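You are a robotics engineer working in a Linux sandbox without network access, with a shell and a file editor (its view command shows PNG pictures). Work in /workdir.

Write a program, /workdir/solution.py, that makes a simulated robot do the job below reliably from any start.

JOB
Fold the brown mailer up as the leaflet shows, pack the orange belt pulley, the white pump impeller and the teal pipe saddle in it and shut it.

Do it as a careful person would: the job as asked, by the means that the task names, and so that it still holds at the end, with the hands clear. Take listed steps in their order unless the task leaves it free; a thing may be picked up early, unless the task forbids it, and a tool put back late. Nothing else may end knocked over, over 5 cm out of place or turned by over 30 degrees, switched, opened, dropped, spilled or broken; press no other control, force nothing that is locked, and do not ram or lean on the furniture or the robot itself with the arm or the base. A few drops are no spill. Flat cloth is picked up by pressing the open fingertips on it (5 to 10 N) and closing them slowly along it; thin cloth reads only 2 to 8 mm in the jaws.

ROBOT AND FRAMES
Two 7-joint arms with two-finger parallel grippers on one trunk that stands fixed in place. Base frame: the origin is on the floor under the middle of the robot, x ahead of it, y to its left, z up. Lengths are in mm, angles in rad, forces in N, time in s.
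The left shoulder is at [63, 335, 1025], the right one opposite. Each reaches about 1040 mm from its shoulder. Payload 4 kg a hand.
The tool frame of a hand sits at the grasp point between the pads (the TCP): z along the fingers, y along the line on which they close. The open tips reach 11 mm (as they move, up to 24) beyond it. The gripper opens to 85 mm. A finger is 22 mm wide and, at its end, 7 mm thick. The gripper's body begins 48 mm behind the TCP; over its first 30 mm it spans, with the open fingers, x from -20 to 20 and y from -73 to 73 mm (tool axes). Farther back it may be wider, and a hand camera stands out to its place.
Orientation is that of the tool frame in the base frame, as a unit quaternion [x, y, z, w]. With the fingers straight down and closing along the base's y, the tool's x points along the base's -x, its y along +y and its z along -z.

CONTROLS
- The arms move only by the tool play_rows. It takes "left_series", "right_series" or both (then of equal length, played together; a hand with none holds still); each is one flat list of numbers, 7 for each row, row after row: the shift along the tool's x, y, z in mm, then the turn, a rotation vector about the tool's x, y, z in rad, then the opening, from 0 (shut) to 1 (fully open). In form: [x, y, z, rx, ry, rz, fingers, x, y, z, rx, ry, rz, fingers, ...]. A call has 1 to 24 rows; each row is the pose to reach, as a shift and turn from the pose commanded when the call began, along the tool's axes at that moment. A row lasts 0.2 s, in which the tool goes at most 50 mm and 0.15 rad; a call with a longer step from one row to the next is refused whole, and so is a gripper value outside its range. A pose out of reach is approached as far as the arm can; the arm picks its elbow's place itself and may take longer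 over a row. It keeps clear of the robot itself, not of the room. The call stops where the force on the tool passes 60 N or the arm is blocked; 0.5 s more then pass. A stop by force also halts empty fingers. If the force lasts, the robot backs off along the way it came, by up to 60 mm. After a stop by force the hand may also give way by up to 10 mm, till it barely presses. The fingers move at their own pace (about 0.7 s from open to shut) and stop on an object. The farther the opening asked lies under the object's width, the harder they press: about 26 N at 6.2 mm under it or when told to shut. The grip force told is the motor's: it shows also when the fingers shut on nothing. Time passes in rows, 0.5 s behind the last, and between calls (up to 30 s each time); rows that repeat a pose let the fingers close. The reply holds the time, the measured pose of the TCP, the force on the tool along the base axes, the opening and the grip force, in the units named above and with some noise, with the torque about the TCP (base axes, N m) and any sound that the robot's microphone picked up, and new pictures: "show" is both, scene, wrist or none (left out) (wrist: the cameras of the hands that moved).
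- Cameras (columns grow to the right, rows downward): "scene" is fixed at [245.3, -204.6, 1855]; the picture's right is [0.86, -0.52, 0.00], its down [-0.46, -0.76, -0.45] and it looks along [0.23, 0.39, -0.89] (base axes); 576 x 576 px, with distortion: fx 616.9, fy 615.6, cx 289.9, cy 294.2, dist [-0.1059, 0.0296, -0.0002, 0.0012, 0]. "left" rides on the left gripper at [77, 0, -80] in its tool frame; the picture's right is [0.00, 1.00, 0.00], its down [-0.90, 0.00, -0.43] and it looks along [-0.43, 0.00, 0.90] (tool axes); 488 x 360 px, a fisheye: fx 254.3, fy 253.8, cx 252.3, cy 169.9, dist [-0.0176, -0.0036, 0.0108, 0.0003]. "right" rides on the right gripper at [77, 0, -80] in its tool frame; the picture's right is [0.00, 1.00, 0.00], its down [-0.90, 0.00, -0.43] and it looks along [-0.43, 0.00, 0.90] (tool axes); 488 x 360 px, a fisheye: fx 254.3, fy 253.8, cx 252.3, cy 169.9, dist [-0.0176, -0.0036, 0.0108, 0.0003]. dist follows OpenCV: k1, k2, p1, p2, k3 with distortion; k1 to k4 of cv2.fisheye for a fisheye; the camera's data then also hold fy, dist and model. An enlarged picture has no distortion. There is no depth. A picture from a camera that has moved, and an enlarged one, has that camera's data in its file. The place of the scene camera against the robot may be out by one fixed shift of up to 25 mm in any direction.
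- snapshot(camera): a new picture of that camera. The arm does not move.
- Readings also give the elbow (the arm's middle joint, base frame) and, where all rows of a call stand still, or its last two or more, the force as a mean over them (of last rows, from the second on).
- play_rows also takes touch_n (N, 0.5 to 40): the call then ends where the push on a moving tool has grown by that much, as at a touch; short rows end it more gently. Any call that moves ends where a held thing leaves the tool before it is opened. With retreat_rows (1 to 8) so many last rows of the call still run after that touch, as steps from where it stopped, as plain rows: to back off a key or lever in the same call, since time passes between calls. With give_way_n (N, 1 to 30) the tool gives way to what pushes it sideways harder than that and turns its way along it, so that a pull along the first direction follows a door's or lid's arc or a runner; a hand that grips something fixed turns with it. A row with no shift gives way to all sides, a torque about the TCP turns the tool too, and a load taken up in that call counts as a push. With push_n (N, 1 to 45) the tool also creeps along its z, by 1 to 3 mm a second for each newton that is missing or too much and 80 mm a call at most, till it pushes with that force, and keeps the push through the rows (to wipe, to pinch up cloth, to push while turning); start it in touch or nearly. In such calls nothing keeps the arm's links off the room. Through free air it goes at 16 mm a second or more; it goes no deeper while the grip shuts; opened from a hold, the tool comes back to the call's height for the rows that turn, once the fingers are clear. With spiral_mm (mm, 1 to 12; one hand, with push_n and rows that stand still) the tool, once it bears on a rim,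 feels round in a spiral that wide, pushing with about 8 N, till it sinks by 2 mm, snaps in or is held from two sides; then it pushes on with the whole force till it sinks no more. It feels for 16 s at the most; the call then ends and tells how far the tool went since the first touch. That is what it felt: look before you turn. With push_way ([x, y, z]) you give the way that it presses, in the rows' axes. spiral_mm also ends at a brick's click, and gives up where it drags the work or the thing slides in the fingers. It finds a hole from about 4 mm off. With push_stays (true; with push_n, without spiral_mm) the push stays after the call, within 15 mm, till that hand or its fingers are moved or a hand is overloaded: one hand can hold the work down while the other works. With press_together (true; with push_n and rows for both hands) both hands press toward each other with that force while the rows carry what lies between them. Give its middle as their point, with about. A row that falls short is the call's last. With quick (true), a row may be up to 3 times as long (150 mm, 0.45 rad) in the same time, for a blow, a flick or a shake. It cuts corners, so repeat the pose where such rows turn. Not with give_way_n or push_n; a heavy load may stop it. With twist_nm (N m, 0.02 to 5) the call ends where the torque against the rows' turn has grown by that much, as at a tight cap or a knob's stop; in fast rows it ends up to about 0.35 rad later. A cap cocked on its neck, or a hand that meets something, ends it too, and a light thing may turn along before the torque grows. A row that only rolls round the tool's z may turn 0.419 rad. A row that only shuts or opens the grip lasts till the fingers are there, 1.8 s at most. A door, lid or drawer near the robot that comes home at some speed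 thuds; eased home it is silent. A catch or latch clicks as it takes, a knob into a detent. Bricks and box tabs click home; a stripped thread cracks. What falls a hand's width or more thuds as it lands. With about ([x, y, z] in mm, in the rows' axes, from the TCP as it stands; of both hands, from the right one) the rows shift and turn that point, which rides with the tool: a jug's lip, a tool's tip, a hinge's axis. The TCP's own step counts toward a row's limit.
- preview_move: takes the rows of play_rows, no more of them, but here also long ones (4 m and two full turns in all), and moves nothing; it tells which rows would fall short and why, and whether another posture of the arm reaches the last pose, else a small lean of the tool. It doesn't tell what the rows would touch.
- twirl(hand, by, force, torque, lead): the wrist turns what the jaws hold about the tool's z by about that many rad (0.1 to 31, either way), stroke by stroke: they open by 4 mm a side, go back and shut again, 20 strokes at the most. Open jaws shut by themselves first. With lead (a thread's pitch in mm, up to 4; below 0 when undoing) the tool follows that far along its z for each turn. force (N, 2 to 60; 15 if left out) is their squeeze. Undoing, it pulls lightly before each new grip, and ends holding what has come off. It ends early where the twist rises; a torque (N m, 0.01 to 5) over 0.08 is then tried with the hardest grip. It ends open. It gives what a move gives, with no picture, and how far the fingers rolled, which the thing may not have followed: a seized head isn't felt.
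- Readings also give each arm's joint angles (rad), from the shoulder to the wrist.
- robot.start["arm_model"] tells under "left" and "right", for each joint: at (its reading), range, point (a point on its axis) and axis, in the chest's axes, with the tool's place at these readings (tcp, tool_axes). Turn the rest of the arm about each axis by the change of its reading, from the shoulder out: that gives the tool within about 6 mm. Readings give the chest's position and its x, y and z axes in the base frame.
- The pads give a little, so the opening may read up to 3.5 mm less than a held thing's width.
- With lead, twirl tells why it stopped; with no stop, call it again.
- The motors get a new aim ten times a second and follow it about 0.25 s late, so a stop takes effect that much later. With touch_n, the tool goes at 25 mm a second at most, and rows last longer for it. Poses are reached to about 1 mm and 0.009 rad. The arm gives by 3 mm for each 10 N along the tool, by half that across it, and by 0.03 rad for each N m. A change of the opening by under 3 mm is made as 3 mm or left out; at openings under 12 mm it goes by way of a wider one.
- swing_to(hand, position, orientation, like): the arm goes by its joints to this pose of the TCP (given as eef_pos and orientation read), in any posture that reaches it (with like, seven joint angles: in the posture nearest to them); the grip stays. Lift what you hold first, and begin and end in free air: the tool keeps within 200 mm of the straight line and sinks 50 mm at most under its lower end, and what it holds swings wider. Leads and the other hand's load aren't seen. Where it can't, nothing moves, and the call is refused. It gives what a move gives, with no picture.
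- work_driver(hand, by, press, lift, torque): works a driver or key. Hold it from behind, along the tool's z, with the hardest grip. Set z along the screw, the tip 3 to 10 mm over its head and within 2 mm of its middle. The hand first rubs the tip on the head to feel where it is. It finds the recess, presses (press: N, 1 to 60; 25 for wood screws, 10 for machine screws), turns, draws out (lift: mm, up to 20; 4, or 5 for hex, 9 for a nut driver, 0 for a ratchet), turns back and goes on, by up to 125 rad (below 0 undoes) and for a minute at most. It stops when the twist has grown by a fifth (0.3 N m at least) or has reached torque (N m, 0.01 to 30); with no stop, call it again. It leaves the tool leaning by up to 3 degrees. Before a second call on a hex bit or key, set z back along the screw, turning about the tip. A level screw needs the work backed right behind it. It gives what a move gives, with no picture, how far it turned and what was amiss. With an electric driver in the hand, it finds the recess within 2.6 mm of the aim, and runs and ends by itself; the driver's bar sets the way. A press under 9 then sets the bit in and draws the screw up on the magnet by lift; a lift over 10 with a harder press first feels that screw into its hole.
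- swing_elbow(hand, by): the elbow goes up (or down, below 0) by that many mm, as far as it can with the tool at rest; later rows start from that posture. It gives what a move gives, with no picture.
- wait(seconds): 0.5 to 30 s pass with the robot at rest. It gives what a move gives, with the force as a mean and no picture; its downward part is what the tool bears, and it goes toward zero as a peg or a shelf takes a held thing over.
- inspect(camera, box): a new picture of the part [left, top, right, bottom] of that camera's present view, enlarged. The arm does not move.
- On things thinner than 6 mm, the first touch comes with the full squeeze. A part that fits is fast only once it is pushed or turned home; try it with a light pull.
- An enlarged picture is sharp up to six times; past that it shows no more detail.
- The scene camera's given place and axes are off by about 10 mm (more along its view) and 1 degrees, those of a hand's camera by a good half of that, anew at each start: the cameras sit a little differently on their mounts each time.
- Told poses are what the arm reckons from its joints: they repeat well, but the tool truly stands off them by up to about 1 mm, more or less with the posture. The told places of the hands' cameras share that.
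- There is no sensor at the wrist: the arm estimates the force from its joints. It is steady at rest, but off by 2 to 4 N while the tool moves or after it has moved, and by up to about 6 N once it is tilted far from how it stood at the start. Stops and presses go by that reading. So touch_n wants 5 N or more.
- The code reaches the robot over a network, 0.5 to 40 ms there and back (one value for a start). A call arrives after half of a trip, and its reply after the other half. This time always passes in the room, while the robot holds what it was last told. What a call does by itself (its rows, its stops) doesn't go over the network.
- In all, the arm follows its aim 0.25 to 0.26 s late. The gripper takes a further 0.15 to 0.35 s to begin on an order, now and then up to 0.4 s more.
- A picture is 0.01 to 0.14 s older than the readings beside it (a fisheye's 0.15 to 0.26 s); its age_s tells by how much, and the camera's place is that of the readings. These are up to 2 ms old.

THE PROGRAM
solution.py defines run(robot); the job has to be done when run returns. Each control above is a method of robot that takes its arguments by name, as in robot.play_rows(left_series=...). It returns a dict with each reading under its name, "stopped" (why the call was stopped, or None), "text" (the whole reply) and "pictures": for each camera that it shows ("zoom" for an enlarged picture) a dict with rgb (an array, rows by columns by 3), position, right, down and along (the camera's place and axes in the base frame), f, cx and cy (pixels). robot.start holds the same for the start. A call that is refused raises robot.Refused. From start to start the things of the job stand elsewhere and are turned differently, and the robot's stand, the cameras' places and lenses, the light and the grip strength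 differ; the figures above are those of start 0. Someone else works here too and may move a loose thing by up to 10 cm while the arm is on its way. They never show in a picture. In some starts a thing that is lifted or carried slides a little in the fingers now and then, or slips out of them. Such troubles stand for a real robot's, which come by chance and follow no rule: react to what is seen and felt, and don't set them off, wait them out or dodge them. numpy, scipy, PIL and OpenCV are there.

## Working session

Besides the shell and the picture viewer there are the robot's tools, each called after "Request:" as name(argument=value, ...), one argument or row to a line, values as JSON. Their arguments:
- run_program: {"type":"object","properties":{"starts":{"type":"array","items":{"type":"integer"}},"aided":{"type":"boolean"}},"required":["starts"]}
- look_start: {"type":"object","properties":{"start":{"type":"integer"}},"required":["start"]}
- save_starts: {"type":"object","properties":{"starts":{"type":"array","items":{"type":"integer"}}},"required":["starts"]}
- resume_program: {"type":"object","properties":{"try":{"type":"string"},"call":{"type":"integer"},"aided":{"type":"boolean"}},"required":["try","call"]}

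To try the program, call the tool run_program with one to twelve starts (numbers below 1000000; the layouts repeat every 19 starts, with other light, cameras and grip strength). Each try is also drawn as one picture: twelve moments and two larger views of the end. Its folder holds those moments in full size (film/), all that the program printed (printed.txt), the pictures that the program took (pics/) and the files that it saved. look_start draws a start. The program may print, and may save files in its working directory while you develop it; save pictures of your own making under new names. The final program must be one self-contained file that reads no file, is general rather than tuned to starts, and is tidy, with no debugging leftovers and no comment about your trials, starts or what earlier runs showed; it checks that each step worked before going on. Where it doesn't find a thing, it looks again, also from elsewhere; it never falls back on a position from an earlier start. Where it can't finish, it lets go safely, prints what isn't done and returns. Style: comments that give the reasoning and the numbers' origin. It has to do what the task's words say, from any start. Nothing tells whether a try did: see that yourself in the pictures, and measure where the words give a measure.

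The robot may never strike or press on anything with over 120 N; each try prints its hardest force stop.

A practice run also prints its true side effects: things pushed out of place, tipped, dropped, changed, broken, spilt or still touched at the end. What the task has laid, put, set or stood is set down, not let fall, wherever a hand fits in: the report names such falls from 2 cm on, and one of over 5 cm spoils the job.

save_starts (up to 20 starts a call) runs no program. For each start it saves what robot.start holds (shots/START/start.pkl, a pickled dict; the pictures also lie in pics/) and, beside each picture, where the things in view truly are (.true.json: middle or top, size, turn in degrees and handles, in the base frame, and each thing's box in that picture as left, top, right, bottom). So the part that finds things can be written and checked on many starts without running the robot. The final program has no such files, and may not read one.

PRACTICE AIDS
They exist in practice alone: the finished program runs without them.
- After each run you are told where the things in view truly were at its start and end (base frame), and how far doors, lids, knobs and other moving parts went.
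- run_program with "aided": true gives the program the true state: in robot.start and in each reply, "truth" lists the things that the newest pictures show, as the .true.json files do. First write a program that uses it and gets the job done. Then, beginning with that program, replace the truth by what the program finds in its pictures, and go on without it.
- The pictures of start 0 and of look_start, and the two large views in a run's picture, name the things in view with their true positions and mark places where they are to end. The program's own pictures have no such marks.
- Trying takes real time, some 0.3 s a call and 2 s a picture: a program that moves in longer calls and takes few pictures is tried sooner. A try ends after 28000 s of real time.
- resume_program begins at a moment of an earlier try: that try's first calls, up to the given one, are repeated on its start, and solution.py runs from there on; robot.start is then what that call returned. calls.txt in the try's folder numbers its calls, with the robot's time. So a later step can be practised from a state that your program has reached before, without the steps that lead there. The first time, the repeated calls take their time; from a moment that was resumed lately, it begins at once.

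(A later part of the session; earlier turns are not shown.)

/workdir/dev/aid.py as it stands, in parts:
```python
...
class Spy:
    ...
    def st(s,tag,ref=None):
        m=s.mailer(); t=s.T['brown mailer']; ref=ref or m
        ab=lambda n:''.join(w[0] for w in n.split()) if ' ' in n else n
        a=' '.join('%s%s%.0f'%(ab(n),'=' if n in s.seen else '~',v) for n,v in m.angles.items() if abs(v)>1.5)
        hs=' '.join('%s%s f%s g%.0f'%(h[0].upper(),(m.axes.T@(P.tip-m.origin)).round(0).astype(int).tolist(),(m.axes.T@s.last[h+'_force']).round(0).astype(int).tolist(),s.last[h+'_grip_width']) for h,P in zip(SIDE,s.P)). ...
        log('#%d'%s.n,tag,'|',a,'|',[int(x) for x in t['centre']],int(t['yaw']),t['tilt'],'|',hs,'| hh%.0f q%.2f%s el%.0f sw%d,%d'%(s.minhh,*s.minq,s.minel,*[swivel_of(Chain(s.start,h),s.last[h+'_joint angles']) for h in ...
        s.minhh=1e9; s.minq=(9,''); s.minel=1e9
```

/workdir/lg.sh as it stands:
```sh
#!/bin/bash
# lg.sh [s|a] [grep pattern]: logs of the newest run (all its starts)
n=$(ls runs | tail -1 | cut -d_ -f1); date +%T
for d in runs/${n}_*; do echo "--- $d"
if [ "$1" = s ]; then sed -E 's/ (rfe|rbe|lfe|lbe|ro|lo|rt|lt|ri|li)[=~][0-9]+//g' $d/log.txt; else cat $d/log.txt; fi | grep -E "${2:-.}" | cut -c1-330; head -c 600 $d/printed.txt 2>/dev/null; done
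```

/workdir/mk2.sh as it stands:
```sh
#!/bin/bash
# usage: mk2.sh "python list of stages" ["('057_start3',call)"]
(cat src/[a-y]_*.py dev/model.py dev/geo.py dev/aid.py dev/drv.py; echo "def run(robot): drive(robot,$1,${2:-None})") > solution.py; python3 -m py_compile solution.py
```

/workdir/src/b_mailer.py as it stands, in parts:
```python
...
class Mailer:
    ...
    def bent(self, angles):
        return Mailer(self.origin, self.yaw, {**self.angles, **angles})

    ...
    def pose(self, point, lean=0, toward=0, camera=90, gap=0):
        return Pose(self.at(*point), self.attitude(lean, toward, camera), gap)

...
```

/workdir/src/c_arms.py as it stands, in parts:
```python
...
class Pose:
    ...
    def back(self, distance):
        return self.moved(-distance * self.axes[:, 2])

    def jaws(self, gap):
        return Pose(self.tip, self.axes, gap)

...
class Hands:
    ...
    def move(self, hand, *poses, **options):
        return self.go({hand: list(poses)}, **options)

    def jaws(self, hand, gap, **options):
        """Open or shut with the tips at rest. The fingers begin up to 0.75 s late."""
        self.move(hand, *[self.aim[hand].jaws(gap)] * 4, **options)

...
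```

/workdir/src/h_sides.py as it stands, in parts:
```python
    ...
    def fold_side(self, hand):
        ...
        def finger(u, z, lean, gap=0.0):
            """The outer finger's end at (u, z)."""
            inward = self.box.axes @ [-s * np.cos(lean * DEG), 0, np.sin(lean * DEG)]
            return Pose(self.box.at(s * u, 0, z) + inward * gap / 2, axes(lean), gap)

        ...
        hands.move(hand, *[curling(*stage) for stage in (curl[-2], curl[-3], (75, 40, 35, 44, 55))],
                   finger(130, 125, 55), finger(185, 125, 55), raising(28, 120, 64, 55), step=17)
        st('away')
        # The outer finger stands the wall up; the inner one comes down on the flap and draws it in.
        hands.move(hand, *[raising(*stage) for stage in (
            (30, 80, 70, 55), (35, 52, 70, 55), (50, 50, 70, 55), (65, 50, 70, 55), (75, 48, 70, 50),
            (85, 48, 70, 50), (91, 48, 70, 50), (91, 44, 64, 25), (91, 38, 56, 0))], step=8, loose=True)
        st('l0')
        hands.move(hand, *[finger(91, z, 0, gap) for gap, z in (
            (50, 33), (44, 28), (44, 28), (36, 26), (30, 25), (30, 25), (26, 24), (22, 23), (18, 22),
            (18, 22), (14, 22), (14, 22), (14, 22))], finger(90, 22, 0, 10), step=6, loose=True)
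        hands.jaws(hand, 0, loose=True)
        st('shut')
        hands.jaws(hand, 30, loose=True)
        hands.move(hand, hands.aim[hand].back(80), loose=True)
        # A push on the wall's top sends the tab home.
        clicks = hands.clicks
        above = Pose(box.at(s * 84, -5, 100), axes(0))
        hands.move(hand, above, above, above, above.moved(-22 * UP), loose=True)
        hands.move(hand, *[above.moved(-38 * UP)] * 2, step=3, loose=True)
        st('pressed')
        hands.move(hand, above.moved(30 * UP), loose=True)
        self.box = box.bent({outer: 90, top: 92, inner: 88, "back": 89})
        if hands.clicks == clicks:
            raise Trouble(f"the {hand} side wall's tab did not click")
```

```bash
cd /workdir && cat dev/p0.py
```

```text
# ---- dev: prototype helpers
class Proto:
    def __init__(s,robot,n0=0,gaps=None):
        s.spy=Spy(robot,n0); s.h=Hands(s.spy); s.st=s.spy.st
        for k,g in (gaps or {}).items(): s.h.take_reading(k,g)
        if 'brown mailer' not in s.spy.T: s.spy.snapshot(camera='scene')
        s.see()
    def see(s): s.box=s.spy.mailer(); return s.box
    def att(s,lean,toward,camera,box=None):
        y=(box or s.box).yaw; return attitude(lean,toward+y,camera+y)
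    def pose(s,p,lean=0,toward=0,camera=90,gap=0,box=None):
        return Pose((box or s.box).at(*p),s.att(lean,toward,camera,box),gap)
    def shot(s,*cams):
        for c in cams or ('scene',): s.spy.snapshot(camera=c)
def hinged(pose,point,axis,deg):
    R=turn(np.array(axis)*deg*DEG); return Pose(point+R@(pose.tip-point),R@pose.axes,pose.gap)
def wall_axes(box,a,side):
    """fingers along a front wall standing at a degrees, leaning sideways in its plane; camera to the left"""
    d=box.axes@np.array([0,-np.cos(a*DEG),np.sin(a*DEG)]); u=box.axes[:,0]
    z=-(d*np.cos(side*DEG)+u*np.sin(side*DEG)); x=-(u*np.cos(side*DEG)-d*np.sin(side*DEG))
    return np.array([x,np.cross(z,x),z]).T
def tip_against(point,normal,axes,gap=0):
    """closed fingertip whose foremost corner/edge along normal lies at point"""
    off=sum(axes[:,i]*np.clip(4*(axes[:,i]@normal),-1,1)*w for i,w in ((0,FINGER_X),(1,FINGER_Y)))
    reach=abs(axes[:,0]@normal)*FINGER_X+abs(axes[:,1]@normal)*FINGER_Y
    return Pose(point-off-normal*(reach-off@normal),axes,gap)
def mir(hand,a): return a if hand=='right' else 180-a
def hold_chain(p,hand,gap=85):
    s=SIDE[hand]; hold=p.pose((s*175,18,3),camera=90,gap=gap)
    p.h.fly({hand:hold.back(15)},930); p.h.move(hand,hold.back(-8),step=5); p.st('hold')
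def ear(p,hand,wall,top=150,w=4,z=14,r=38):
    h=p.h; s=SIDE[hand]; b=p.see(); name=f'{hand} {wall} ear'; sv=1 if wall=='back' else -1
    A=p.att(55,mir(hand,0),90)
    def at(a):
        m=b.bent({name:a}); n=m.frame(name)[0][:,2]
        return tip_against(m.on(name,s*(EAR_U+r),sv*(FLOOR_V+z),-1.5),n,A)
    out=b.axes[:,0]*s
    a00=b.angles[name]-20; s0=at(a00); h.fly({hand:s0.moved(out*45+UP*15)},830)
    h.move(hand,s0,step=15)
    for a0,a1 in ((a00,100),(100,top)):
        h.move(hand,*[at(a) for a in span(a0,a1,10)],step=10); p.st(name+' %d'%a1)
    h.wait(w)
    h.move(hand,*[at(a) for a in span(top,65,10)],at(65).moved(out*50+UP*15),step=10); p.st('rel')
def side(p,hand,shots=False,nudge=True):
    h=p.h; s=SIDE[hand]; o=OTHER[hand]; b=p.see()
    grip=p.pose((-s*45,-FLOOR_V,38),18,mir(o,0),mir(o,0),gap=64)
    h.fly({o:grip.back(50)},860); h.move(o,grip,step=15); h.move(o,*[grip.jaws(g) for g in (50,40,30,20,10,0,0,0)]); p.st('pinched')
    grip=grip.jaws(0)
    if nudge:
        T=lambda v,z:p.pose((s*50,v,z),20,mir(hand,0),90)
        h.fly({hand:T(165,175)},1000); h.move(hand,T(110,195),T(40,205),step=20); p.st('nudged'); h.move(hand,T(100,200),T(100,260),step=20); p.st('unnudged')
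        h.fly({hand:p.pose((s*262,0,200),20,mir(hand,0),-90)},1000)
    roll=lambda a:hinged(grip,b.at(-s*FLOOR_U,0,1.5),-s*b.axes[:,1],a)
    def P(u,z,lean,gap):
        A=p.att(lean,mir(hand,0),-90); m=b.axes@np.array([-s*np.cos(lean*DEG),0,np.sin(lean*DEG)])
        return Pose(b.at(s*u,0,z)+m*gap/2,A,gap)
    h.go({o:[roll(12)],hand:h.over(hand,P(262,12,55,0),850)},step=40); p.st('lifted')
    h.move(hand,P(212,12,55,0),step=15); p.st('under')
    h.go({o:[roll(6),roll(0).moved(-UP*1)],hand:[P(205,25,55,0),P(190,35,55,0)]},step=8); p.st('down')
    h.move(hand,P(165,42,55,0),P(140,44,55,0),P(124,40,55,0),step=8); p.st('raised')
    h.move(hand,*[P(124-g*0.3,40,55,g) for g in (10,20,30,40,50,60,64,64)],step=8); p.st('opened')
    h.move(hand,P(91,45,55,64),step=6,loose=True); p.st('up')
    if shots: p.shot(hand)
    h.move(hand,P(91,42,25,60),step=6,loose=True); p.st('25')
    h.move(hand,P(91,38,0,52),step=6,loose=True); p.st('0')
    if shots: p.shot(hand)
    h.move(hand,P(91,30,0,48),*[P(90.5,30,0,g) for g in (42,36,30,30)],step=6,loose=True); p.st('g30')
    h.move(hand,*[P(90,z,0,g) for g,z in ((26,32),(22,33),(18,34),(18,34))],step=6,loose=True); p.st('g18')
    h.move(hand,*[P(90,35,0,g) for g in (14,14,14)],step=6,loose=True); p.st('g14')
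    q=P(90,35,0,10).jaws(0); h.move(hand,q,q,q,q,loose=True); p.st('shut')
    if shots: p.shot(hand)
    h.move(hand,q.jaws(30),q.jaws(30),q.jaws(30),q.jaws(30).back(60)); p.st('open')
    h.move(o,grip.jaws(30),grip.jaws(30),grip.jaws(30),grip.jaws(30).back(60)); p.st('free')
def hold_chain2(p,hand,u=192):
    s=SIDE[hand]; hold=p.pose((s*u,0,3),camera=mir(hand,0),gap=60)
    p.h.fly({hand:hold.back(15)},930); p.h.move(hand,hold.back(-8),step=5); p.st('hold')
def overbend(p,wall,top,A,u,w=3,r=52):
    h=p.h; b=p.see(); sv=1 if wall=='back' else -1
    def at(a):
        m=b.bent({wall:a}); return tip_against(m.on(wall,u,sv*(FLOOR_V+r),-1.5),m.frame(wall)[0][:,2],A)
    a0=b.angles[wall]-14
    h.fly({'right':at(a0).back(70)},900); h.move('right',at(a0),step=15); p.st('pre')
    for a0,a1 in ((a0,90),(90,130),(130,145),(145,top)):
        h.move('right',*[at(a) for a in span(a0,a1,8)],step=10); p.st(wall+'%d'%a1)
    h.wait(w); p.shot()
    h.move('right',*[at(a) for a in span(top,70,8)],at(70).back(70),step=10); p.st('rel')
def park(p,hand,camera=None):
    h=p.h; s=SIDE[hand]; q=h.now[hand+'_joint angles']
    at=p.box.at(s*330,-20,230)
    h.move(hand,Pose(h.aim[hand].tip,h.aim[hand].axes,h.aim[hand].gap).raised(at[2]-60),Pose(at,h.aim[hand].axes,h.aim[hand].gap),step=42)
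    h.swing(hand,Pose(at,p.att(0,0,mir(hand,0) if camera is None else camera),0)); log(q,h.now[hand+'_joint angles'])
def ear_pinch(p,o):
    h=p.h; b=p.see(); s=SIDE[o]
    G=lambda z,g:p.pose((s*85.5,1.5,z),12,-90,-90,gap=g)
    h.fly({o:G(110,30)},900); h.move(o,G(26,30),step=15); h.move(o,G(26,0),G(26,0),G(26,0),G(26,0)); p.st('ears pinched'); p.shot(o)
    for z in (18,10,4):
        h.move(o,G(z,0),step=3,loose=True); p.st('drag%d'%z)
    p.shot(o)
    return G(6,0)
def side2(p,hand,grip):
    h=p.h; s=SIDE[hand]; o=OTHER[hand]; b=p.see()
    roll=lambda a:hinged(grip,b.at(-s*FLOOR_U,0,1.5),-s*b.axes[:,1],a)
    def P(u,z,lean,gap):
        A=p.att(lean,mir(hand,0),-90); A=turn(b.axes[:,0]*10*DEG)@A; m=b.axes@np.array([-s*np.cos(lean*DEG),0,np.sin(lean*DEG)])
        return Pose(b.at(s*u,-3,z)+m*gap/2,A,gap)
    h.go({o:[roll(12)],hand:h.over(hand,P(262,12,55,0),850)},step=40); p.st('lifted')
    h.move(hand,P(212,12,55,0),step=15); p.st('under')
    h.go({o:[roll(6),roll(0).moved(-UP*2)],hand:[P(205,25,55,0),P(190,35,55,0)]},step=8); p.st('down')
    h.move(hand,P(165,42,55,0),P(140,44,55,0),P(124,40,55,0),step=8); p.st('raised')
    k=dict(step=6,loose=True)
    h.move(hand,*[P(124-g*0.3,40,55,g) for g in (10,20,30,40,50,60,64,64)],**k); p.st('opened')
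    h.move(hand,P(91,45,55,64),**k); p.st('up')
    h.move(hand,P(91,42,25,60),**k); p.st('25')
    h.move(hand,P(91,38,0,52),**k); p.st('0')
    h.move(hand,P(91,30,0,48),*[P(90.5,30,0,g) for g in (42,36,30,30)],**k); p.st('g30')
    h.move(hand,*[P(90,z,0,g) for g,z in ((26,28),(22,26),(18,24),(18,24))],**k); p.st('g18')
    h.move(hand,*[P(90,22,0,g) for g in (14,14,14)],**k); p.st('g14')
    q=P(90,22,0,10).jaws(0); h.move(hand,q,q,q,q,**k); p.st('shut')
    p.shot(hand)
    h.move(hand,q.jaws(30),q.jaws(30),q.jaws(30),q.jaws(30).back(80),**k); p.st('open')
    h.move(o,grip.jaws(30),grip.jaws(30),grip.jaws(30),grip.jaws(30).back(90)); p.st('free')
def hold_chain3(p,hand,u=190):
    s=SIDE[hand]; hold=p.pose((s*u,0,3),camera=mir(hand,0),gap=76)
    p.h.fly({hand:hold.back(15)},930); p.h.move(hand,hold.back(-12),step=5); p.st('hold')
def overbend2(p,top,u=0,w=3,r=78):
    h=p.h; b=p.see(); wall='back'
    def at(a):
        A=p.att(np.interp(a,[70,140],[55,0]),42,90)
        m=b.bent({wall:a}); return tip_against(m.on(wall,u,FLOOR_V+r,-1.5),m.frame(wall)[0][:,2],A)
    a0=b.angles[wall]-12
    side=b.axes@[150,0,10]; h.fly({'right':at(a0).moved(side)},900); h.move('right',at(a0),step=25); p.st('pre')
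    for a0,a1 in ((a0,90),(90,130),(130,150),(150,top-6),(top-6,top)):
        h.move('right',*[at(a) for a in span(a0,a1,8)],step=10); p.st(wall+'%d'%a1)
    h.wait(w); p.shot()
    h.move('right',*[at(a) for a in span(top,75,8)],at(75).moved(side),step=10); p.st('rel')
def side3(p,hand,grip,shots=False,first=True):
    h=p.h; s=SIDE[hand]; o=OTHER[hand]; b=p.see(); k=dict(loose=True)
    roll=lambda a:hinged(grip,b.at(-s*FLOOR_U,0,1.5),-s*b.axes[:,1],a)
    def A(lean): return turn(b.axes[:,0]*np.interp(lean,[0,55],[12,0])*DEG)@p.att(lean,mir(hand,0),-90)
    def P(u,z,lean,gap):
        m=b.axes@np.array([-s*np.cos(lean*DEG),0,np.sin(lean*DEG)])
        return Pose(b.at(s*u,0,z)+m*gap/2,A(lean),gap)
    def on(ro,rt,ri,r,lean):
        m=b.bent({f'{hand} outer':ro,f'{hand} top':rt,f'{hand} inner':ri}); n=f'{hand} inner'
        return tip_against(m.on(n,s*(INNER_U+r),0,-1.5),m.frame(n)[0][:,2],A(lean))
    def Q(ro,r,gap,lean,off=2.7):
        return P(FLOOR_U+r*np.cos(ro*DEG)+off*np.sin(ro*DEG),1.5+r*np.sin(ro*DEG)-off*np.cos(ro*DEG),lean,gap)
    if first:
        h.go({o:[roll(12)],hand:h.over(hand,P(262,12,55,0),850)},step=40); p.st('lifted')
        h.move(hand,P(212,12,55,0),step=15); p.st('under')
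        h.go({o:[roll(6),roll(0).moved(-UP*1)],hand:[P(210,35,55,0),on(20,12,10,50,55)]},step=8); p.st('down')
        h.move(hand,*[on(*q) for q in ((35,15,12,49,55),(50,19,15,48,55),(70,24,19,46,55),(90,30,24,45,55))],step=12); p.st('up')
        h.move(hand,*[on(*q) for q in ((90,50,40,44,40),(90,65,52,44,25),(90,80,62,44,15))],step=10); p.st('pre')
        h.wait(3)
        h.move(hand,*[on(*q) for q in ((90,65,52,44,25),(90,50,40,44,40),(75,40,35,44,55))],P(130,125,55,0),step=15); p.st('back')
        h.move(hand,P(185,125,55,0),Q(28,120,64,55),step=20); p.st('away')
    h.move(hand,Q(30,80,70,55),Q(35,52,70,55),step=10,**k); p.st('touch')
    h.move(hand,*[Q(a,50,70,55) for a in (45,55,65)],step=8,**k); p.st('65')
    h.move(hand,*[Q(a,48,70,50) for a in (75,85,91)],step=8,**k); p.st('90')
    if shots: p.shot(hand)
    h.move(hand,Q(91,44,64,25),step=8,**k); p.st('l25')
    h.move(hand,Q(91,38,56,0),step=8,**k); p.st('l0')
    if shots: p.shot(hand)
    h.move(hand,*[Q(90,z,g,0) for g,z in ((50,32),(44,27),(44,27))],step=6,**k); p.st('g44')
    h.move(hand,*[Q(90,z,g,0) for g,z in ((36,25),(30,24),(30,24))],step=6,**k); p.st('g30')
    h.move(hand,*[P(90,z,0,g) for g,z in ((26,24),(22,23),(18,22),(18,22))],step=6,**k); p.st('g18')
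    h.move(hand,*[P(90,22,0,g) for g in (14,14,14)],step=6,**k); p.st('g14')
    q=P(90,22,0,10).jaws(0); h.move(hand,q,q,q,q,**k); p.st('shut')
    if shots: p.shot(hand)
    h.move(hand,q.jaws(30),q.jaws(30),q.jaws(30),q.jaws(30).back(80),**k); p.st('open')
    h.move(o,grip.jaws(30),grip.jaws(30),grip.jaws(30),grip.jaws(30).back(60),**k); p.st('free')
def pinch_front(p,o):
    h=p.h; b=p.see(); s=SIDE[o]
    grip=p.pose((s*45,-FLOOR_V,38),18,mir(o,0),mir(o,0),gap=40)
    h.fly({o:grip.back(50)},860); h.move(o,grip,step=15); h.move(o,*[grip.jaws(g) for g in (30,20,10,0,0,0)]); p.st('pinched')
    return grip.jaws(0)
def press_top(p,hand):
    h=p.h; b=p.see(); s=SIDE[hand]
    A=turn(b.axes[:,0]*12*DEG)@p.att(0,0,-90)
    T=lambda z:Pose(b.at(s*84,-5,z),A,0)
    h.move(hand,T(100),T(100),T(100),T(78),loose=True); h.move(hand,T(62),T(62),step=3,loose=True); p.st('pressed')
    h.move(hand,T(130),loose=True); p.st('off')
def wing(p,hand,top=165,d=38,r=42,give=14):
    h=p.h; s=SIDE[hand]; b=p.see(); name=f'{hand} wing'
    def at(a):
        A=p.att(55,mir(hand,np.interp(a,[0,90,160],[20,0,-15])),-90)
        m=b.bent({name:a,'lid':b.angles['lid']+np.interp(a,[0,30,90,160],[0,10,0,-give])}); n=m.frame(name)[0][:,2]
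        return tip_against(m.on(name,s*(WING_U+r),LID_V+d,-1.5),n,A)
    out=b.axes[:,0]*s
    s0=at(-25); h.fly({hand:s0.moved(out*60)},900)
    h.move(hand,s0,step=15)
    for a0,a1 in ((-25,40),(40,100),(100,140),(140,top)):
        h.move(hand,*[at(a) for a in span(a0,a1,10)],step=10); p.st(name+' %d'%a1)
    h.wait(6)
    h.move(hand,*[at(a) for a in span(top,65,10)],at(65).moved(out*50+UP*15),step=10); p.st('rel')
def close(p,hand,u=-30):
    h=p.h; o=OTHER[hand]; s=SIDE[hand]; b=p.see(); k=dict(loose=True)
    hold=h.aim[o]
    def at(th,ta):
        phi=th+ta; lean=np.interp(phi,[0,168],[0,-25]); A=turn(b.axes[:,0]*-lean*DEG)@p.att(15,mir(hand,0),mir(hand,0))
        m=b.bent({'lid':th+90-b.angles['back'],'tuck':ta}); r=44+6.6*np.clip((90-phi-lean)/15,-1,1)
        return tip_against(m.on('tuck',s*u,TUCK_V+r,-1.5),m.frame('tuck')[0][:,2],A)
    h.fly({hand:at(-12,0)},1010)
    for qs in (((0,0),(12,3),(25,5),(38,5),(50,5),(62,5),(75,5),(88,5)),((88,20),(87,40)),((86,55),(85,65)),((76,66),),((66,72),),((56,82),),((48,95),),((43,108),(43,118)),((50,118),(57,116),(62,114))):
        h.move(hand,*[at(*q) for q in qs],step=8); p.st(str(qs[-1]))
    p.shot(hand)
    h.move(hand,h.aim[hand].moved(b.axes@[0,-15,5]),h.aim[hand].moved(b.axes@[0,-15,70]),step=10,**k); p.st('off')
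    def top(th):
        m=b.bent({'lid':th+90-b.angles['back']}); return tip_against(m.on('lid',s*u,LID_V+85,-1.5),m.frame('lid')[0][:,2],p.att(15,mir(hand,0),mir(hand,0)))
    h.move(hand,top(45),step=20)
    for a in (70,80,90,94):
        h.move(hand,top(a),step=6); p.st('top%d'%a)
    h.wait(10)
    h.move(hand,top(90).moved(UP*60),step=8); p.st('rel')
    h.move(o,hold.back(80)); h.wait(10); p.st('end'); p.shot(hand,'scene')
def hold_side(p,o):
    h=p.h; s=SIDE[o]; p.see()
    hold=p.pose((s*92,0,69),30,mir(o,0),mir(o,180))
    h.fly({o:hold.back(40)},900); h.move(o,hold.moved(UP*6),step=15); h.move(o,hold.moved(-UP*17),step=5); p.st('held')
def tuck_pinch(p,hand,top=125,r=38,u=50):
    h=p.h; s=SIDE[hand]; b=p.see(); k=dict(loose=True)
    def at(a,gap=0,uu=u,lid=0):
        m=b.bent({'tuck':a,'lid':b.angles['lid']+lid}); R,t=m.frame('tuck'); z=-s*b.axes[:,0]; x=-R[:,1]
        return Pose(m.on('tuck',s*uu,TUCK_V+r),np.array([x,np.cross(z,x),z]).T,gap)
    t0=b.angles['tuck']
    h.swing(hand,at(t0,30,190)); p.st('swung')
    h.move(hand,at(t0,30,110),at(t0,30),step=20); p.st('in'); p.shot(hand)
    h.move(hand,*[at(t0,g) for g in (20,10,0,0,0)]); p.st('pinched')
    for a0,a1 in ((t0,40),(40,90),(90,top)):
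        h.move(hand,*[at(a) for a in span(a0,a1,7)],step=10,**k); p.st('tuck%d'%a1)
    p.shot('scene'); h.wait(4)
    h.move(hand,*[at(a) for a in span(top,0.55*top,7)],step=10,**k); p.st('back')
    a=0.55*top
    h.move(hand,at(a,24),at(a,24),at(a,24),at(a,24,190),step=25,**k); p.st('out')
def wing2(p,hand,top=153,d=33,r=42,lean=65):
    h=p.h; s=SIDE[hand]; b=p.see(); name=f'{hand} wing'
    def at(a):
        A=p.att(lean,mir(hand,np.interp(a,[0,90,160],[10,0,-10])),-90)
        m=b.bent({name:a,'lid':b.angles['lid']+np.interp(a,[0,30,90,160],[0,8,0,-4])}); n=m.frame(name)[0][:,2]
        return tip_against(m.on(name,s*(WING_U+r),LID_V+d,-1.5),n,A)
    out=b.axes[:,0]*s
    s0=at(-25); h.swing(hand,s0.moved(out*70+UP*30)); p.st('swung')
    h.move(hand,s0,step=15)
    for a0,a1 in ((-25,40),(40,100),(100,top)):
        h.move(hand,*[at(a) for a in span(a0,a1,10)],step=10); p.st(name+' %d'%a1)
    h.wait(6)
    h.move(hand,*[at(a) for a in span(top,65,10)],at(65).moved(out*90+UP*15),step=10); p.st('rel')
def hold_side2(p,o):
    h=p.h; s=SIDE[o]; p.see()
    hold=p.pose((s*91,-8,69),35,mir(o,-15),mir(o,180))
    h.swing(o,hold.jaws(0).back(110)); h.move(o,hold.moved(UP*8),step=25); h.move(o,hold.moved(-UP*10),step=5); p.st('held')
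def leave(p,o):
    p.h.move(o,p.h.aim[o].moved(UP*20),p.h.aim[o].moved(UP*20).back(140),step=30)
def pinch_side(p,o):
    h=p.h; b=p.see(); s=SIDE[o]
    grip=p.pose((s*85,-15,46),25,-90,mir(o,-90)+0,gap=34)
    grip=Pose(grip.tip,p.att(25,-90,-90 if o=='right' else 90),34)
    if o=='left': grip=Pose(grip.tip,p.att(25,-90,-90),34)
    h.swing(o,grip.back(90)); h.move(o,grip,step=15); h.move(o,*[grip.jaws(g) for g in (20,10,0,0,0)]); p.st('pinched')
    return grip.jaws(0)
def unpinch(p,o,grip):
    g=grip.jaws(30); p.h.move(o,g,g,g,g.back(90),g.back(90).moved(p.box.axes[:,0]*SIDE[o]*120),loose=True); p.st('unpinched')
def hold_top(p,o):
    h=p.h; s=SIDE[o]; p.see()
    hold=p.pose((s*92,0,69),18,mir(o,0),mir(o,0))
    h.swing(o,hold.moved(p.box.axes[:,0]*s*60+UP*60)); h.move(o,hold.moved(UP*8),step=25); h.move(o,hold.moved(-UP*14),step=5); p.st('held')
def close2(p,hand,u=0):
    h=p.h; o=OTHER[hand]; s=SIDE[hand]; b=p.see(); k=dict(loose=True)
    hold=h.aim[o]
    def at(th,ta,r=44):
        phi=th+ta; lean=np.interp(phi,[60,168],[0,-20]); A=turn(b.axes[:,0]*-lean*DEG)@p.att(15,mir(hand,0),mir(hand,0) if hand=='left' else 180-0)
        A=turn(b.axes[:,0]*-lean*DEG)@p.att(15,mir(hand,0),90 if False else mir(hand,0))
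        m=b.bent({'lid':th+90-b.angles['back'],'tuck':ta})
        return tip_against(m.on('tuck',s*u,TUCK_V+r,-1.5),m.frame('tuck')[0][:,2],A)
    t0=b.angles['tuck']; th0=b.angles['lid']+b.angles['back']-90
    far=at(th0,t0).moved(UP*70+b.axes[:,0]*s*260); h.move(hand,Pose(far.tip,h.aim[hand].axes,0)); h.swing(hand,far); h.move(hand,at(th0,t0).moved(UP*50),step=40); p.st('swung')
    for qs in (((th0,t0-8),(th0+8,t0+3),(25,80)),((33,90),),((40,102),),((45,113),),((50,114),),((55,114),),((60,113),),((66,110),)):
        h.move(hand,*[at(*q) for q in qs],step=8); p.st(str(qs[-1]))
    p.shot(hand,'scene')
    h.move(hand,h.aim[hand].moved(b.axes@[0,-22,5]),h.aim[hand].moved(b.axes@[0,-22,80]),step=10,**k); p.st('off')
    def top(th):
        m=b.bent({'lid':th+90-b.angles['back']}); return tip_against(m.on('lid',s*u,LID_V+85,-1.5),m.frame('lid')[0][:,2],p.att(15,mir(hand,0),mir(hand,0)))
    h.move(hand,top(45),step=20)
    for a in (70,80,90,94):
        h.move(hand,top(a),step=6); p.st('top%d'%a)
    h.wait(10)
    h.move(hand,top(90).moved(UP*60),step=8); p.st('rel')
    h.move(o,hold.moved(UP*25),hold.moved(UP*25).back(80)); h.wait(10); p.st('end'); p.shot(hand,'scene')
def close3(p,hand,u=12):
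    h=p.h; o=OTHER[hand]; s=SIDE[hand]; b=p.see(); k=dict(loose=True)
    hold=h.aim[o]
    def at(th,ta,r,lean,wider=0):
        A=p.att(lean,-90,mir(hand,0)); m=b.bent({'lid':th+90-b.angles['back'],'tuck':ta})
        B=m.on('tuck',s*u,TUCK_V+r,-1.5); n=m.frame('lid')[0][:,2]; y=b.axes@[0,np.cos(lean*DEG),np.sin(lean*DEG)]
        gap=(m.on('lid',0,TUCK_V,-1.5)-B)@n/(y@n)
        return Pose(B+y*gap/2,A,gap+wider)
    t0=b.angles['tuck']; th0=b.angles['lid']+b.angles['back']-90
    first=at(th0,t0,45,0,12)
    far=first.moved(UP*70+b.axes[:,0]*s*260); h.move(hand,Pose(far.tip,h.aim[hand].axes,0)); h.swing(hand,far); h.move(hand,first.moved(UP*30),step=40); p.st('swung')
    for qs in (((th0,t0,45,0,12),(th0+3,95,44,0,10),(th0+5,112,42,0,0)),((20,114,42,0),(30,114,42,5)),((40,115,42,10),(50,115,42,15)),((56,115,41,18),),((62,114,38,18),),((68,110,32,15),),((74,104,22,8),),((80,98,12,0),)):
        ps=[at(*q) for q in qs]
        h.move(hand,*ps,step=8,**k); p.st(str(qs[-1])+' gap%.0f'%ps[-1].gap)
        if qs[-1][0] in (50,68): p.shot(hand,'scene')
    def top(th,a,gap):
        m=b.bent({'lid':th+90-b.angles['back']}); return Pose(m.on('lid',s*u,TUCK_V-a,-1.5)-b.axes[:,1]*gap/2,p.att(0,0,mir(hand,0)),gap)
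    g=h.aim[hand].gap
    h.move(hand,top(85,50,g),step=6,**k); p.st('85')
    h.move(hand,top(80,50,g).moved(UP*25),step=6,**k); p.st('let')
    h.move(hand,top(75,15,0).moved(UP*10),top(75,15,0).moved(UP*10),step=10,**k); p.st('over')
    for a in (85,90,94):
        h.move(hand,top(a,15,0),step=4); p.st('top%d'%a)
    h.wait(10)
    h.move(hand,top(90,15,0).moved(UP*60),step=8); p.st('rel')
    h.move(o,hold.moved(UP*25),hold.moved(UP*25).back(80)); h.wait(10); p.st('end'); p.shot(hand,'scene')
```

```bash
cd /workdir && cat dev/aid.py dev/geo.py && ./lg.sh a
```

```text
# ---- dev: truth and logging
import pickle
np.set_printoptions(precision=1, suppress=True, linewidth=200)
LOG=open('log.txt','w')
def log(*a): print(*a,file=LOG,flush=True)
def short_name(n):
    n=n.replace('brown mailer ','')
    return {'front wall':'front','back wall':'back','tuck flap':'tuck'}.get(n,n.replace('lid wing','wing').replace('outer wall','outer').replace('wall top','top').replace('inner wall','inner'))
class Spy:
    def __init__(s,robot,n0=0):
        s.r=robot; s.Refused=robot.Refused; s.start=dict(robot.start); s.T={}; s.seen=set(); s.n=n0; s.last=robot.start; s.minhh=1e9; s.minq=(9,''); s.minel=1e9
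        if 'arm_model' not in s.start: s.start.update(MODEL)
        s.note(s.start)
    def note(s,r):
        if r.get('truth'): s.seen=set()
        for t in r.get('truth') or []: s.T[short_name(t['name'])]=t; s.seen.add(short_name(t['name']))
        if 'left_eef_pos' in r:
            s.last=r; P=[]
            for h in SIDE:
                ax=Rotation.from_quat(r[h+'_orientation']).as_matrix(); g=min(85,r[h+'_grip_width'])
                P.append(Pose(r[h+'_eef_pos']+ax[:,2]*finger_reach(g),ax,g))
                q=np.array(r[h+'_joint angles']); lim=np.array(MODEL['arm_model'][h]['range'])
                mg=np.minimum(q-lim[:,0],lim[:,1]-q); s.minq=min(s.minq,(mg.min(),h[0]+str(mg.argmin()+1))); s.minel=min(s.minel,r[h+'_elbow'][2])
            s.P=P; s.minhh=min(s.minhh,hh_dist(*P))
            ex=[x for x in r['text'].split('\n') if not x.startswith(('clock','left_','right_','chest','left joints','right joints')) and 'as much as was asked' not in x]
            if ex: log('   #%d'%s.n,' '.join(ex)[:230])
        return r
    def __getattr__(s,name):
        def f(**k):
            s.n+=1
            return s.note(getattr(s.r,name)(**k))
        return f
    def mailer(s):
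        T=s.T; m=T['brown mailer']; A={n:T[n]['now'] for n in CREASES if n in T}
        return Mailer([m['centre'][0],m['centre'][1],740.],m['yaw'],A)
    def st(s,tag,ref=None):
        m=s.mailer(); t=s.T['brown mailer']; ref=ref or m
        ab=lambda n:''.join(w[0] for w in n.split()) if ' ' in n else n
        a=' '.join('%s%s%.0f'%(ab(n),'=' if n in s.seen else '~',v) for n,v in m.angles.items() if abs(v)>1.5)
        hs=' '.join('%s%s f%s g%.0f'%(h[0].upper(),(m.axes.T@(P.tip-m.origin)).round(0).astype(int).tolist(),(m.axes.T@s.last[h+'_force']).round(0).astype(int).tolist(),s.last[h+'_grip_width']) for h,P in zip(SIDE,s.P)).replace(', ',',')
        log('#%d'%s.n,tag,'|',a,'|',[int(x) for x in t['centre']],int(t['yaw']),t['tilt'],'|',hs,'| hh%.0f q%.2f%s el%.0f sw%d,%d'%(s.minhh,*s.minq,s.minel,*[swivel_of(Chain(s.start,h),s.last[h+'_joint angles']) for h in SIDE]))
        s.minhh=1e9; s.minq=(9,''); s.minel=1e9

# ---- dev: collision model
def hand_spheres(P):
    w=P.gap; t=finger_reach(w); S=[]
    def seg(a,b,r,n):
        for k in np.linspace(0,1,n): S.append((*(np.array(a,float)*(1-k)+np.array(b,float)*k),r))
    a=np.arctan2(37,44)-np.arcsin((w/2-5.5)/57.5)
    dy,dz=30.6+31.5*np.cos(a)+4.1*np.sin(a),-83.5+31.5*np.sin(a)-4.1*np.cos(a)
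    for s in (1,-1):
        for x in (-7.7,0,7.7): seg((x,s*(w/2+3.3),t-3.3),(x,s*(w/2+3.3),t-37),3.3,8)
        for x in (-7,7):
            seg((x,s*(w/2+7.5),t-44.5),(x,s*(w/2+25.5),t-51),6.5,4)
            seg((x,s*(w/2+25.5),t-51),(x,s*dy,dz),7,7)
        for x in (-13.5,13.5): seg((x,s*(w/2+7.5),t-44.5),(x,s*13.2,-77.5),6,8)
        seg((0,s*dy,dz),(0,s*30,-84),10,4)
        seg((0,s*15,-63),(0,s*24,-85),16,3)
    seg((0,0,-108),(0,0,-140),38,3); seg((0,0,-170),(0,0,-310),44,6)
    seg((83,0,-92),(83,0,-92),21,1); seg((65,0,-105),(40,0,-115),12,3)
    seg((55,-28,-165),(55,28,-165),23,4); seg((-45,0,-125),(-45,0,-125),20,1)
    S=np.array(S); return S[:,:3]@P.axes.T+P.tcp,S[:,3],S[:,2]>t-38
def hh_dist(A,B):
    a,ra,_=hand_spheres(A); b,rb,_=hand_spheres(B)
    return (np.linalg.norm(a[:,None]-b[None],axis=2)-ra[:,None]-rb[None]).min()
def hm_dist(P,m,skip=(),table=True):
    """least clearance of hand to panels; pads are ignored for panels in skip"""
    c,r,pad=hand_spheres(P); out={}
    for n in PANELS:
        R,t=m.frame(n); l=(c-t)@R; poly=np.array(PANELS[n][3],np.float32)
        d2=np.array([max(0,-cv2.pointPolygonTest(poly,(float(x),float(y)),True)) for x,y in l[:,:2]])
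        d=np.hypot(d2,np.maximum(0,np.abs(l[:,2])-1.5))-r
        if n in skip: d=d[~pad]
        out[n]=d.min()
    out['table']=(c[:,2]-r-m.origin[2])[~pad].min()
    return out
def worst(d,n=2): return ' '.join('%s %.0f'%(k,v) for k,v in sorted(d.items(),key=lambda x:x[1])[:n])
def draw(m,poses,size=420,az=-60,el=25,scale=1.0,centre=(0,20,90)):
    view=m.axes@np.array([np.cos(el*DEG)*np.cos(az*DEG),np.cos(el*DEG)*np.sin(az*DEG),np.sin(el*DEG)])
    ex=unit(np.cross(UP,view)); ey=np.cross(view,ex); c0=m.at(*centre)
    pr=lambda P:np.stack([(P-c0)@ex*scale+size/2,size/2-(P-c0)@ey*scale],-1)
    im=np.full((size,size,3),235,np.uint8); zb=np.full((size,size),-1e9); yy,xx=np.mgrid[:size,:size]
    X=(xx-size/2)/scale; Y=(size/2-yy)/scale
    for n in PANELS:
        o=m.outline(n); nn=m.frame(n)[0][:,2]; k=np.zeros((size,size),np.uint8); q=pr(o).round().astype(np.int32)
        cv2.fillPoly(k,[q],1); cv2.polylines(k,[q],True,2)
        den=nn@view; den=den if abs(den)>0.02 else 0.02
        z=np.clip(((o[0]-c0)@nn-X*(ex@nn)-Y*(ey@nn))/den,((o-c0)@view).min(),((o-c0)@view).max()); ok=(k>0)&(z>zb); zb[ok]=z[ok]
        im[ok]=np.array([110,160,210])*(0.6+0.4*abs(nn@unit([0.3,-0.4,0.8]))); im[ok&(k==2)]=(20,40,80)
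    for P,col in zip(poses,((200,120,60),(60,160,60))):
        c,r,pad=hand_spheres(P)
        for ci,ri in zip(c,r):
            d=ri*ri-(X-(ci-c0)@ex)**2-(Y-(ci-c0)@ey)**2; z=np.sqrt(np.maximum(d,0)); ok=(d>0)&(z+(ci-c0)@view>zb)
            zb[ok]=(z+(ci-c0)@view)[ok]; im[ok]=np.array(col)*(0.5+0.5*z[ok]/ri)[:,None]
    return im
def forward(c,q):
    R,t,points=np.eye(3),np.zeros(3),[]
    for point,axis,angle in zip(c.points,c.axes,q-c.zero):
        points.append(R@point+t); R=R@turn(axis*angle); t=points[-1]-R@point
    return R@c.tcp+t,R@c.tool,np.array(points)
def swivel_of(c,q):
    P=forward(c,np.array(q))[2]; sh,el,wr=P[1],P[3],P[5]; line=unit(wr-sh); up=unit(UP-line*line[2]); e=el-sh; e=e-line*(e@line)
    return c.side*np.arctan2(line@np.cross(up,e),up@e)/DEG
def follow(c,q,poses):
    """min-norm IK along poses; returns joint history"""
    q=np.array(q,float); out=[]
    for P in poses:
        while True:
            R,t,pts,axs=np.eye(3),np.zeros(3),[],[]
            for point,axis,angle in zip(c.points,c.axes,q-c.zero):
                pts.append(R@point+t); axs.append(R@axis); R=R@turn(axis*angle); t=pts[-1]-R@point
            tcp=R@c.tcp+t; e=np.r_[(P.tcp-tcp)/1000,turn_of(P.axes@(R@c.tool).T)]
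            if np.abs(e).max()<2e-3: break
            J=np.vstack([np.cross(axs,(tcp-np.array(pts))/1000).T,np.array(axs).T]); e*=min(1,0.012/np.linalg.norm(e[:3]),0.04/(np.linalg.norm(e[3:])+1e-9))
            q=q+J.T@np.linalg.solve(J@J.T+1e-5*np.eye(6),e); out.append(q.copy())
            if len(out)>5000: return np.array(out)
    return np.array(out)
05:08:45
--- runs/062_start29
#143 peek err [-0.8, -0.0, -0.0] 0.0 {'right front ear': 3} | front=89 back=78 rfe=89 rbe~92 lfe=91 lbe=91 | [446, 221, 742] -90 0 | R[158,11,221] f[-2,1,1] g0 L[-51,-52,37] f[-1,-2,2] g3 | hh207 q0.34l4 el1171 sw56,21
#148 curled | front=90 back=77 rfe=89 rbe=89 ro=88 rt=72 ri=67 lfe=91 lbe=91 | [446, 221, 741] -90 0 | R[45,3,42] f[-3,1,4] g0 L[-51,-51,37] f[0,0,3] g3 | hh72 q0.34l4 el1069 sw23,21
#150 away | front=90 back~77 rfe=89 rbe=86 ro=48 rt=39 ri=37 lfe=91 lbe=91 | [446, 222, 742] -90 0 | R[177,0,83] f[-2,3,0] g64 L[-50,-51,37] f[0,-1,6] g3 | hh72 q0.34l4 el1155 sw61,21
#152 l0 | front=90 back=76 rfe=90 rbe=93 ro=90 rt=66 ri=59 lfe=91 lbe=91 | [446, 222, 741] -90 0 | R[62,0,41] f[-2,1,2] g56 L[-50,-51,37] f[0,0,3] g3 | hh55 q0.34l4 el1278 sw17,21
#154 shut | front=90 back=77 rfe=90 rbe=90 ro=90 rt=60 ri=120 lfe=91 lbe=91 | [446, 222, 741] -90 0 | R[85,0,24] f[-2,0,4] g9 L[-50,-51,37] f[1,-1,3] g3 | hh73 q0.34l4 el1284 sw16,21
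#158 pressed | front=90 back~77 rfe=89 rbe=97 ro=53 rt=42 ri=74 lfe=91 lbe=91 | [446, 221, 741] -90 0 | R[79,-5,75] f[-2,-1,17] g0 L[-51,-52,37] f[0,0,1] g3 | hh61 q0.34l4 el1284 sw17,21
#159 FAILED | front=90 back~77 rfe=89 rbe=89 ro~53 rt=40 ri=67 lfe=91 lbe=91 | [446, 221, 742] -90 0 | R[84,-5,132] f[-1,2,1] g0 L[-51,-52,37] f[0,0,3] g3 | hh71 q0.34l4 el1329 sw17,21
Trouble("the right side wall's tab did not click") drive:1275 fold_side:1121
```

```bash
cd /workdir && grep -E "nudg|walk|back \||==" runs/061_start29/log.txt runs/059_start29/log.txt | cut -c1-260; cp src/h_sides.py /tmp/h_sides_old.py
python3 - <<'E'
import re
s=open('src/h_sides.py').read()
a=s.index("        hands.move(hand, *[finger(91, z, 0, gap) for gap, z in (")
b=s.index("        self.box = box.bent({outer: 90, top: 92")
new='''        def astride(gap, z, forward=25):
            return box.pose((s * (91 - gap / 2), forward - 12, z), forward, -90, -90, gap)

        clicks = hands.clicks
        hands.move(hand, *[astride(*stage) for stage in (
            (50, 33, 12), (44, 28, 15), (44, 28, 18), (36, 27, 21), (30, 26), (30, 26), (26, 25), (22, 24), (18, 23),
            (18, 22), (13, 21), (13, 20), (13, 20))], step=6, loose=True)
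        st('g13')
        for z in (16, 13, 10, 7):
            hands.move(hand, astride(13, z), step=3, loose=True)
            st('z%d' % z)
        hands.jaws(hand, 0, loose=True)
        st('shut')
        hands.jaws(hand, 24, loose=True)
        st('opened')
        hands.move(hand, hands.aim[hand].back(90), loose=True)
        st('off')
'''
open('src/h_sides.py','w').write(s[:a]+new+s[b:])
E
./mk2.sh "[('fold_side','right')]" "('061_start29',137)"
```

```text
runs/061_start29/log.txt:#91 == make_room_for_sides 3s err [0.9, 5.0, -0.0] 1.0 {'back': 4} | front=90 back=66 | [445, 221, 742] -91 0 | R[31,-51,42] f[-3,1,1] g3 L[-191,109,130] f[0,-1,-1] g0 | hh200 q0.66r4 el1180
runs/061_start29/log.txt:#107 == fold_ears left 33s err [-1.0, 1.9, -0.0] 0.9 {'back': 12} | front=90 back=66 lfe=91 lbe=91 | [444, 220, 742] -91 0 | R[31,-51,42] f[-3,1,2] g3 L[-155,36,38] f[-2,-2,-1] g0 | hh87 q0.78l4 el1180
runs/061_start29/log.txt:#116 == hand_over left 16s err [0.0, -0.1, -0.0] -0.1 {'back': 9} | front=89 back=69 lfe=91 lbe=91 | [446, 221, 742] -90 0 | R[349,0,291] f[-1,1,2] g30 L[-51,-52,38] f[0,-1,1] g3 | hh5 q0.19l6 el1180
runs/061_start29/log.txt:#132 == fold_ears right 33s err [0.6, 1.1, -0.0] -0.2 {'right front ear': 3} | front=89 back~66 rfe=89 rbe=92 lfe=91 lbe=91 | [446, 221, 742] -90 0 | R[156,37,36] f[-4,2,1] g0 L[-51,-52,38] f[-1,0,2] g3 | hh115 q0.34l4 el1137
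runs/061_start29/log.txt:#134 nudged | front=89 back=91 rfe=89 rbe=92 lfe=91 lbe=91 | [445, 221, 742] -90 0 | R[63,63,54] f[-3,2,0] g0 L[-51,-51,37] f[0,0,1] g3 | hh143 q0.34l4 el1147
runs/061_start29/log.txt:#137 == nudge_back_wall right 10s err [0.6, 1.1, -0.0] -0.2 {'back': 4} | front=89 back=79 rfe~89 rbe=92 lfe=91 lbe=91 | [446, 221, 742] -90 0 | R[158,90,43] f[-4,2,2] g0 L[-51,-52,38] f[0,0,1] g3 | hh143 q0.34l4 el1158
runs/059_start29/log.txt:#67 == bring_to_edge 34s err [0.5, -0.4, -0.0] 0.3 {} |  | [314, 165, 742] -88 0 | R[145,116,170] f[-2,0,1] g0 L[-126,126,170] f[-1,0,0] g0 | hh130 q0.06l4 el1266
runs/059_start29/log.txt:#79 == raise_front_wall 21s err [0.7, -0.2, -0.0] 0.7 {'front': -4} | front=63 | [319, 163, 742] -87 0 | R[31,-70,38] f[-2,3,6] g3 L[-151,57,170] f[-1,0,0] g0 | hh59 q0.24l4 el1268
runs/059_start29/log.txt:#85 walk | front=-19 back=137 | [406, 163, 777] -92 138 | R[31,59,107] f[3,2,9] g3 L[-41,151,4] f[-5,-2,15] g0 | hh51 q0.42r6 el1108
runs/059_start29/log.txt:#87 back | front=33 back=83 | [362, 164, 795] -92 84 | R[31,13,142] f[-4,3,2] g3 L[-41,195,4] f[-5,-2,15] g0 | hh51 q0.42r6 el1108
runs/059_start29/log.txt:#90 == fold_back_wall 39s err [-0.3, 4.0, -0.0] 1.0 {'back': 4} | front=90 back=66 | [311, 162, 742] -91 1 | R[31,-51,42] f[-2,1,4] g3 L[-252,242,130] f[0,-1,-1] g0 | hh219 q0.58r6 el1150
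```

Request:
resume_program(
  try="061_start29",
  call=137,
  aided=true,
)

```text
start 29: the program ran to its end; ended at 397 s after 23 calls; force stops 0; side effects: parcel front is still touched; parcel right inner is still touched; picture: runs/063_start29/film.png
truly, at the start (base frame, mm): brown mailer middle [385.0, 143.0, 741.0], turned -36.0 degrees; orange belt pulley middle [521.0, -115.0, 752.0], turned -172.0 degrees; brown mailer inside top [388.0, 147.0, 743.0], turned -36.0 degrees; white pump impeller middle [530.0, -185.0, 752.0], turned -172.0 degrees; teal pipe saddle middle [539.0, -254.0, 752.0], turned -172.0 degrees; brown mailer lid middle [486.0, 280.0, 741.0], turned to -0.0 degrees (shut 90.0, open 0.0); brown mailer back wall middle [436.0, 212.0, 741.0], turned to -0.0 degrees (shut 90.0, open 0.0); brown mailer right lid wing middle [568.0, 218.0, 741.0], turned to 0.0 degrees (shut 90.0, open 0.0); brown mailer right back ear middle [522.0, 147.0, 741.0], turned to 0.0 degrees (shut 90.0, open 0.0); brown mailer tuck flap middle [534.0, 344.0, 741.0], turned to -0.0 degrees (shut 90.0, open 0.0); brown mailer left lid wing middle [404.0, 340.0, 741.0], turned to 0.0 degrees (shut 90.0, open 0.0); brown mailer left back ear middle [349.0, 275.0, 741.0], turned to 0.0 degrees (shut 90.0, open 0.0); brown mailer right outer wall middle [484.0, 70.0, 741.0], turned to -0.0 degrees (shut 90.0, open 0.0); brown mailer right wall top middle [514.0, 48.0, 741.0], turned to -0.0 degrees (shut 90.0, open 0.0); brown mailer left outer wall middle [287.0, 216.0, 741.0], turned to -0.0 degrees (shut 90.0, open 0.0); grey order tray middle [530.0, -185.0, 744.0], turned -172.0 degrees
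truly, at the end (base frame, mm): brown mailer middle [447.0, 222.0, 742.0], turned -90.0 degrees; orange belt pulley middle [521.0, -115.0, 752.0], turned -172.0 degrees; brown mailer inside top [451.0, 222.0, 743.0], turned -90.0 degrees; white pump impeller middle [530.0, -185.0, 752.0], turned -172.0 degrees; teal pipe saddle middle [539.0, -254.0, 752.0], turned -172.0 degrees; brown mailer left front ear middle [418.0, 306.0, 774.0], turned to 90.8 degrees (shut 90.0, open 0.0); brown mailer right inner wall middle [447.0, 124.0, 814.0], turned to 69.7 degrees (shut 90.0, open 0.0); brown mailer front wall middle [395.0, 222.0, 775.0], turned to 89.4 degrees (shut 90.0, open 0.0); brown mailer right wall top middle [447.0, 92.0, 800.0], turned to 38.3 degrees (shut 90.0, open 0.0); brown mailer right front ear middle [418.0, 136.0, 775.0], turned to 88.9 degrees (shut 90.0, open 0.0); brown mailer right outer wall middle [447.0, 113.0, 769.0], turned to 52.7 degrees (shut 90.0, open 0.0); brown mailer left back ear middle [483.0, 306.0, 778.0], turned to 91.2 degrees (shut 90.0, open 0.0); brown mailer left outer wall middle [447.0, 344.0, 742.0], turned to 0.7 degrees (shut 90.0, open 0.0); brown mailer right back ear middle [483.0, 136.0, 779.0], turned to 86.9 degrees (shut 90.0, open 0.0); brown mailer right lid wing middle [523.0, 120.0, 857.0], turned to 0.4 degrees (shut 90.0, open 0.0); brown mailer left wall top middle [447.0, 381.0, 742.0], turned to 0.1 degrees (shut 90.0, open 0.0)
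truly, parts that move: brown mailer lid turns from 90 (shut) to 0 (open) degrees: -0 at the start, -0.1 to -0 on the way, -0.1 at the end; brown mailer back wall turns from 90 (shut) to 0 (open) degrees: -0 at the start, -0 to 79.1 on the way, 77.9 at the end; brown mailer right lid wing turns from 90 (shut) to 0 (open) degrees: 0 at the start, 0 to 0.4 on the way, 0.4 at the end; brown mailer right back ear turns from 90 (shut) to 0 (open) degrees: 0 at the start, 0 to 92.2 on the way, 86.9 at the end; brown mailer tuck flap turns from 90 (shut) to 0 (open) degrees: -0 at the start, -0 to -0 on the way, -0 at the end; brown mailer left lid wing turns from 90 (shut) to 0 (open) degrees: 0 at the start, 0 to 0.2 on the way, 0.2 at the end; brown mailer left back ear turns from 90 (shut) to 0 (open) degrees: 0 at the start, 0 to 91.3 on the way, 91.2 at the end; brown mailer right outer wall turns from 90 (shut) to 0 (open) degrees: -0 at the start, -0 to 90.3 on the way, 52.7 at the end
```

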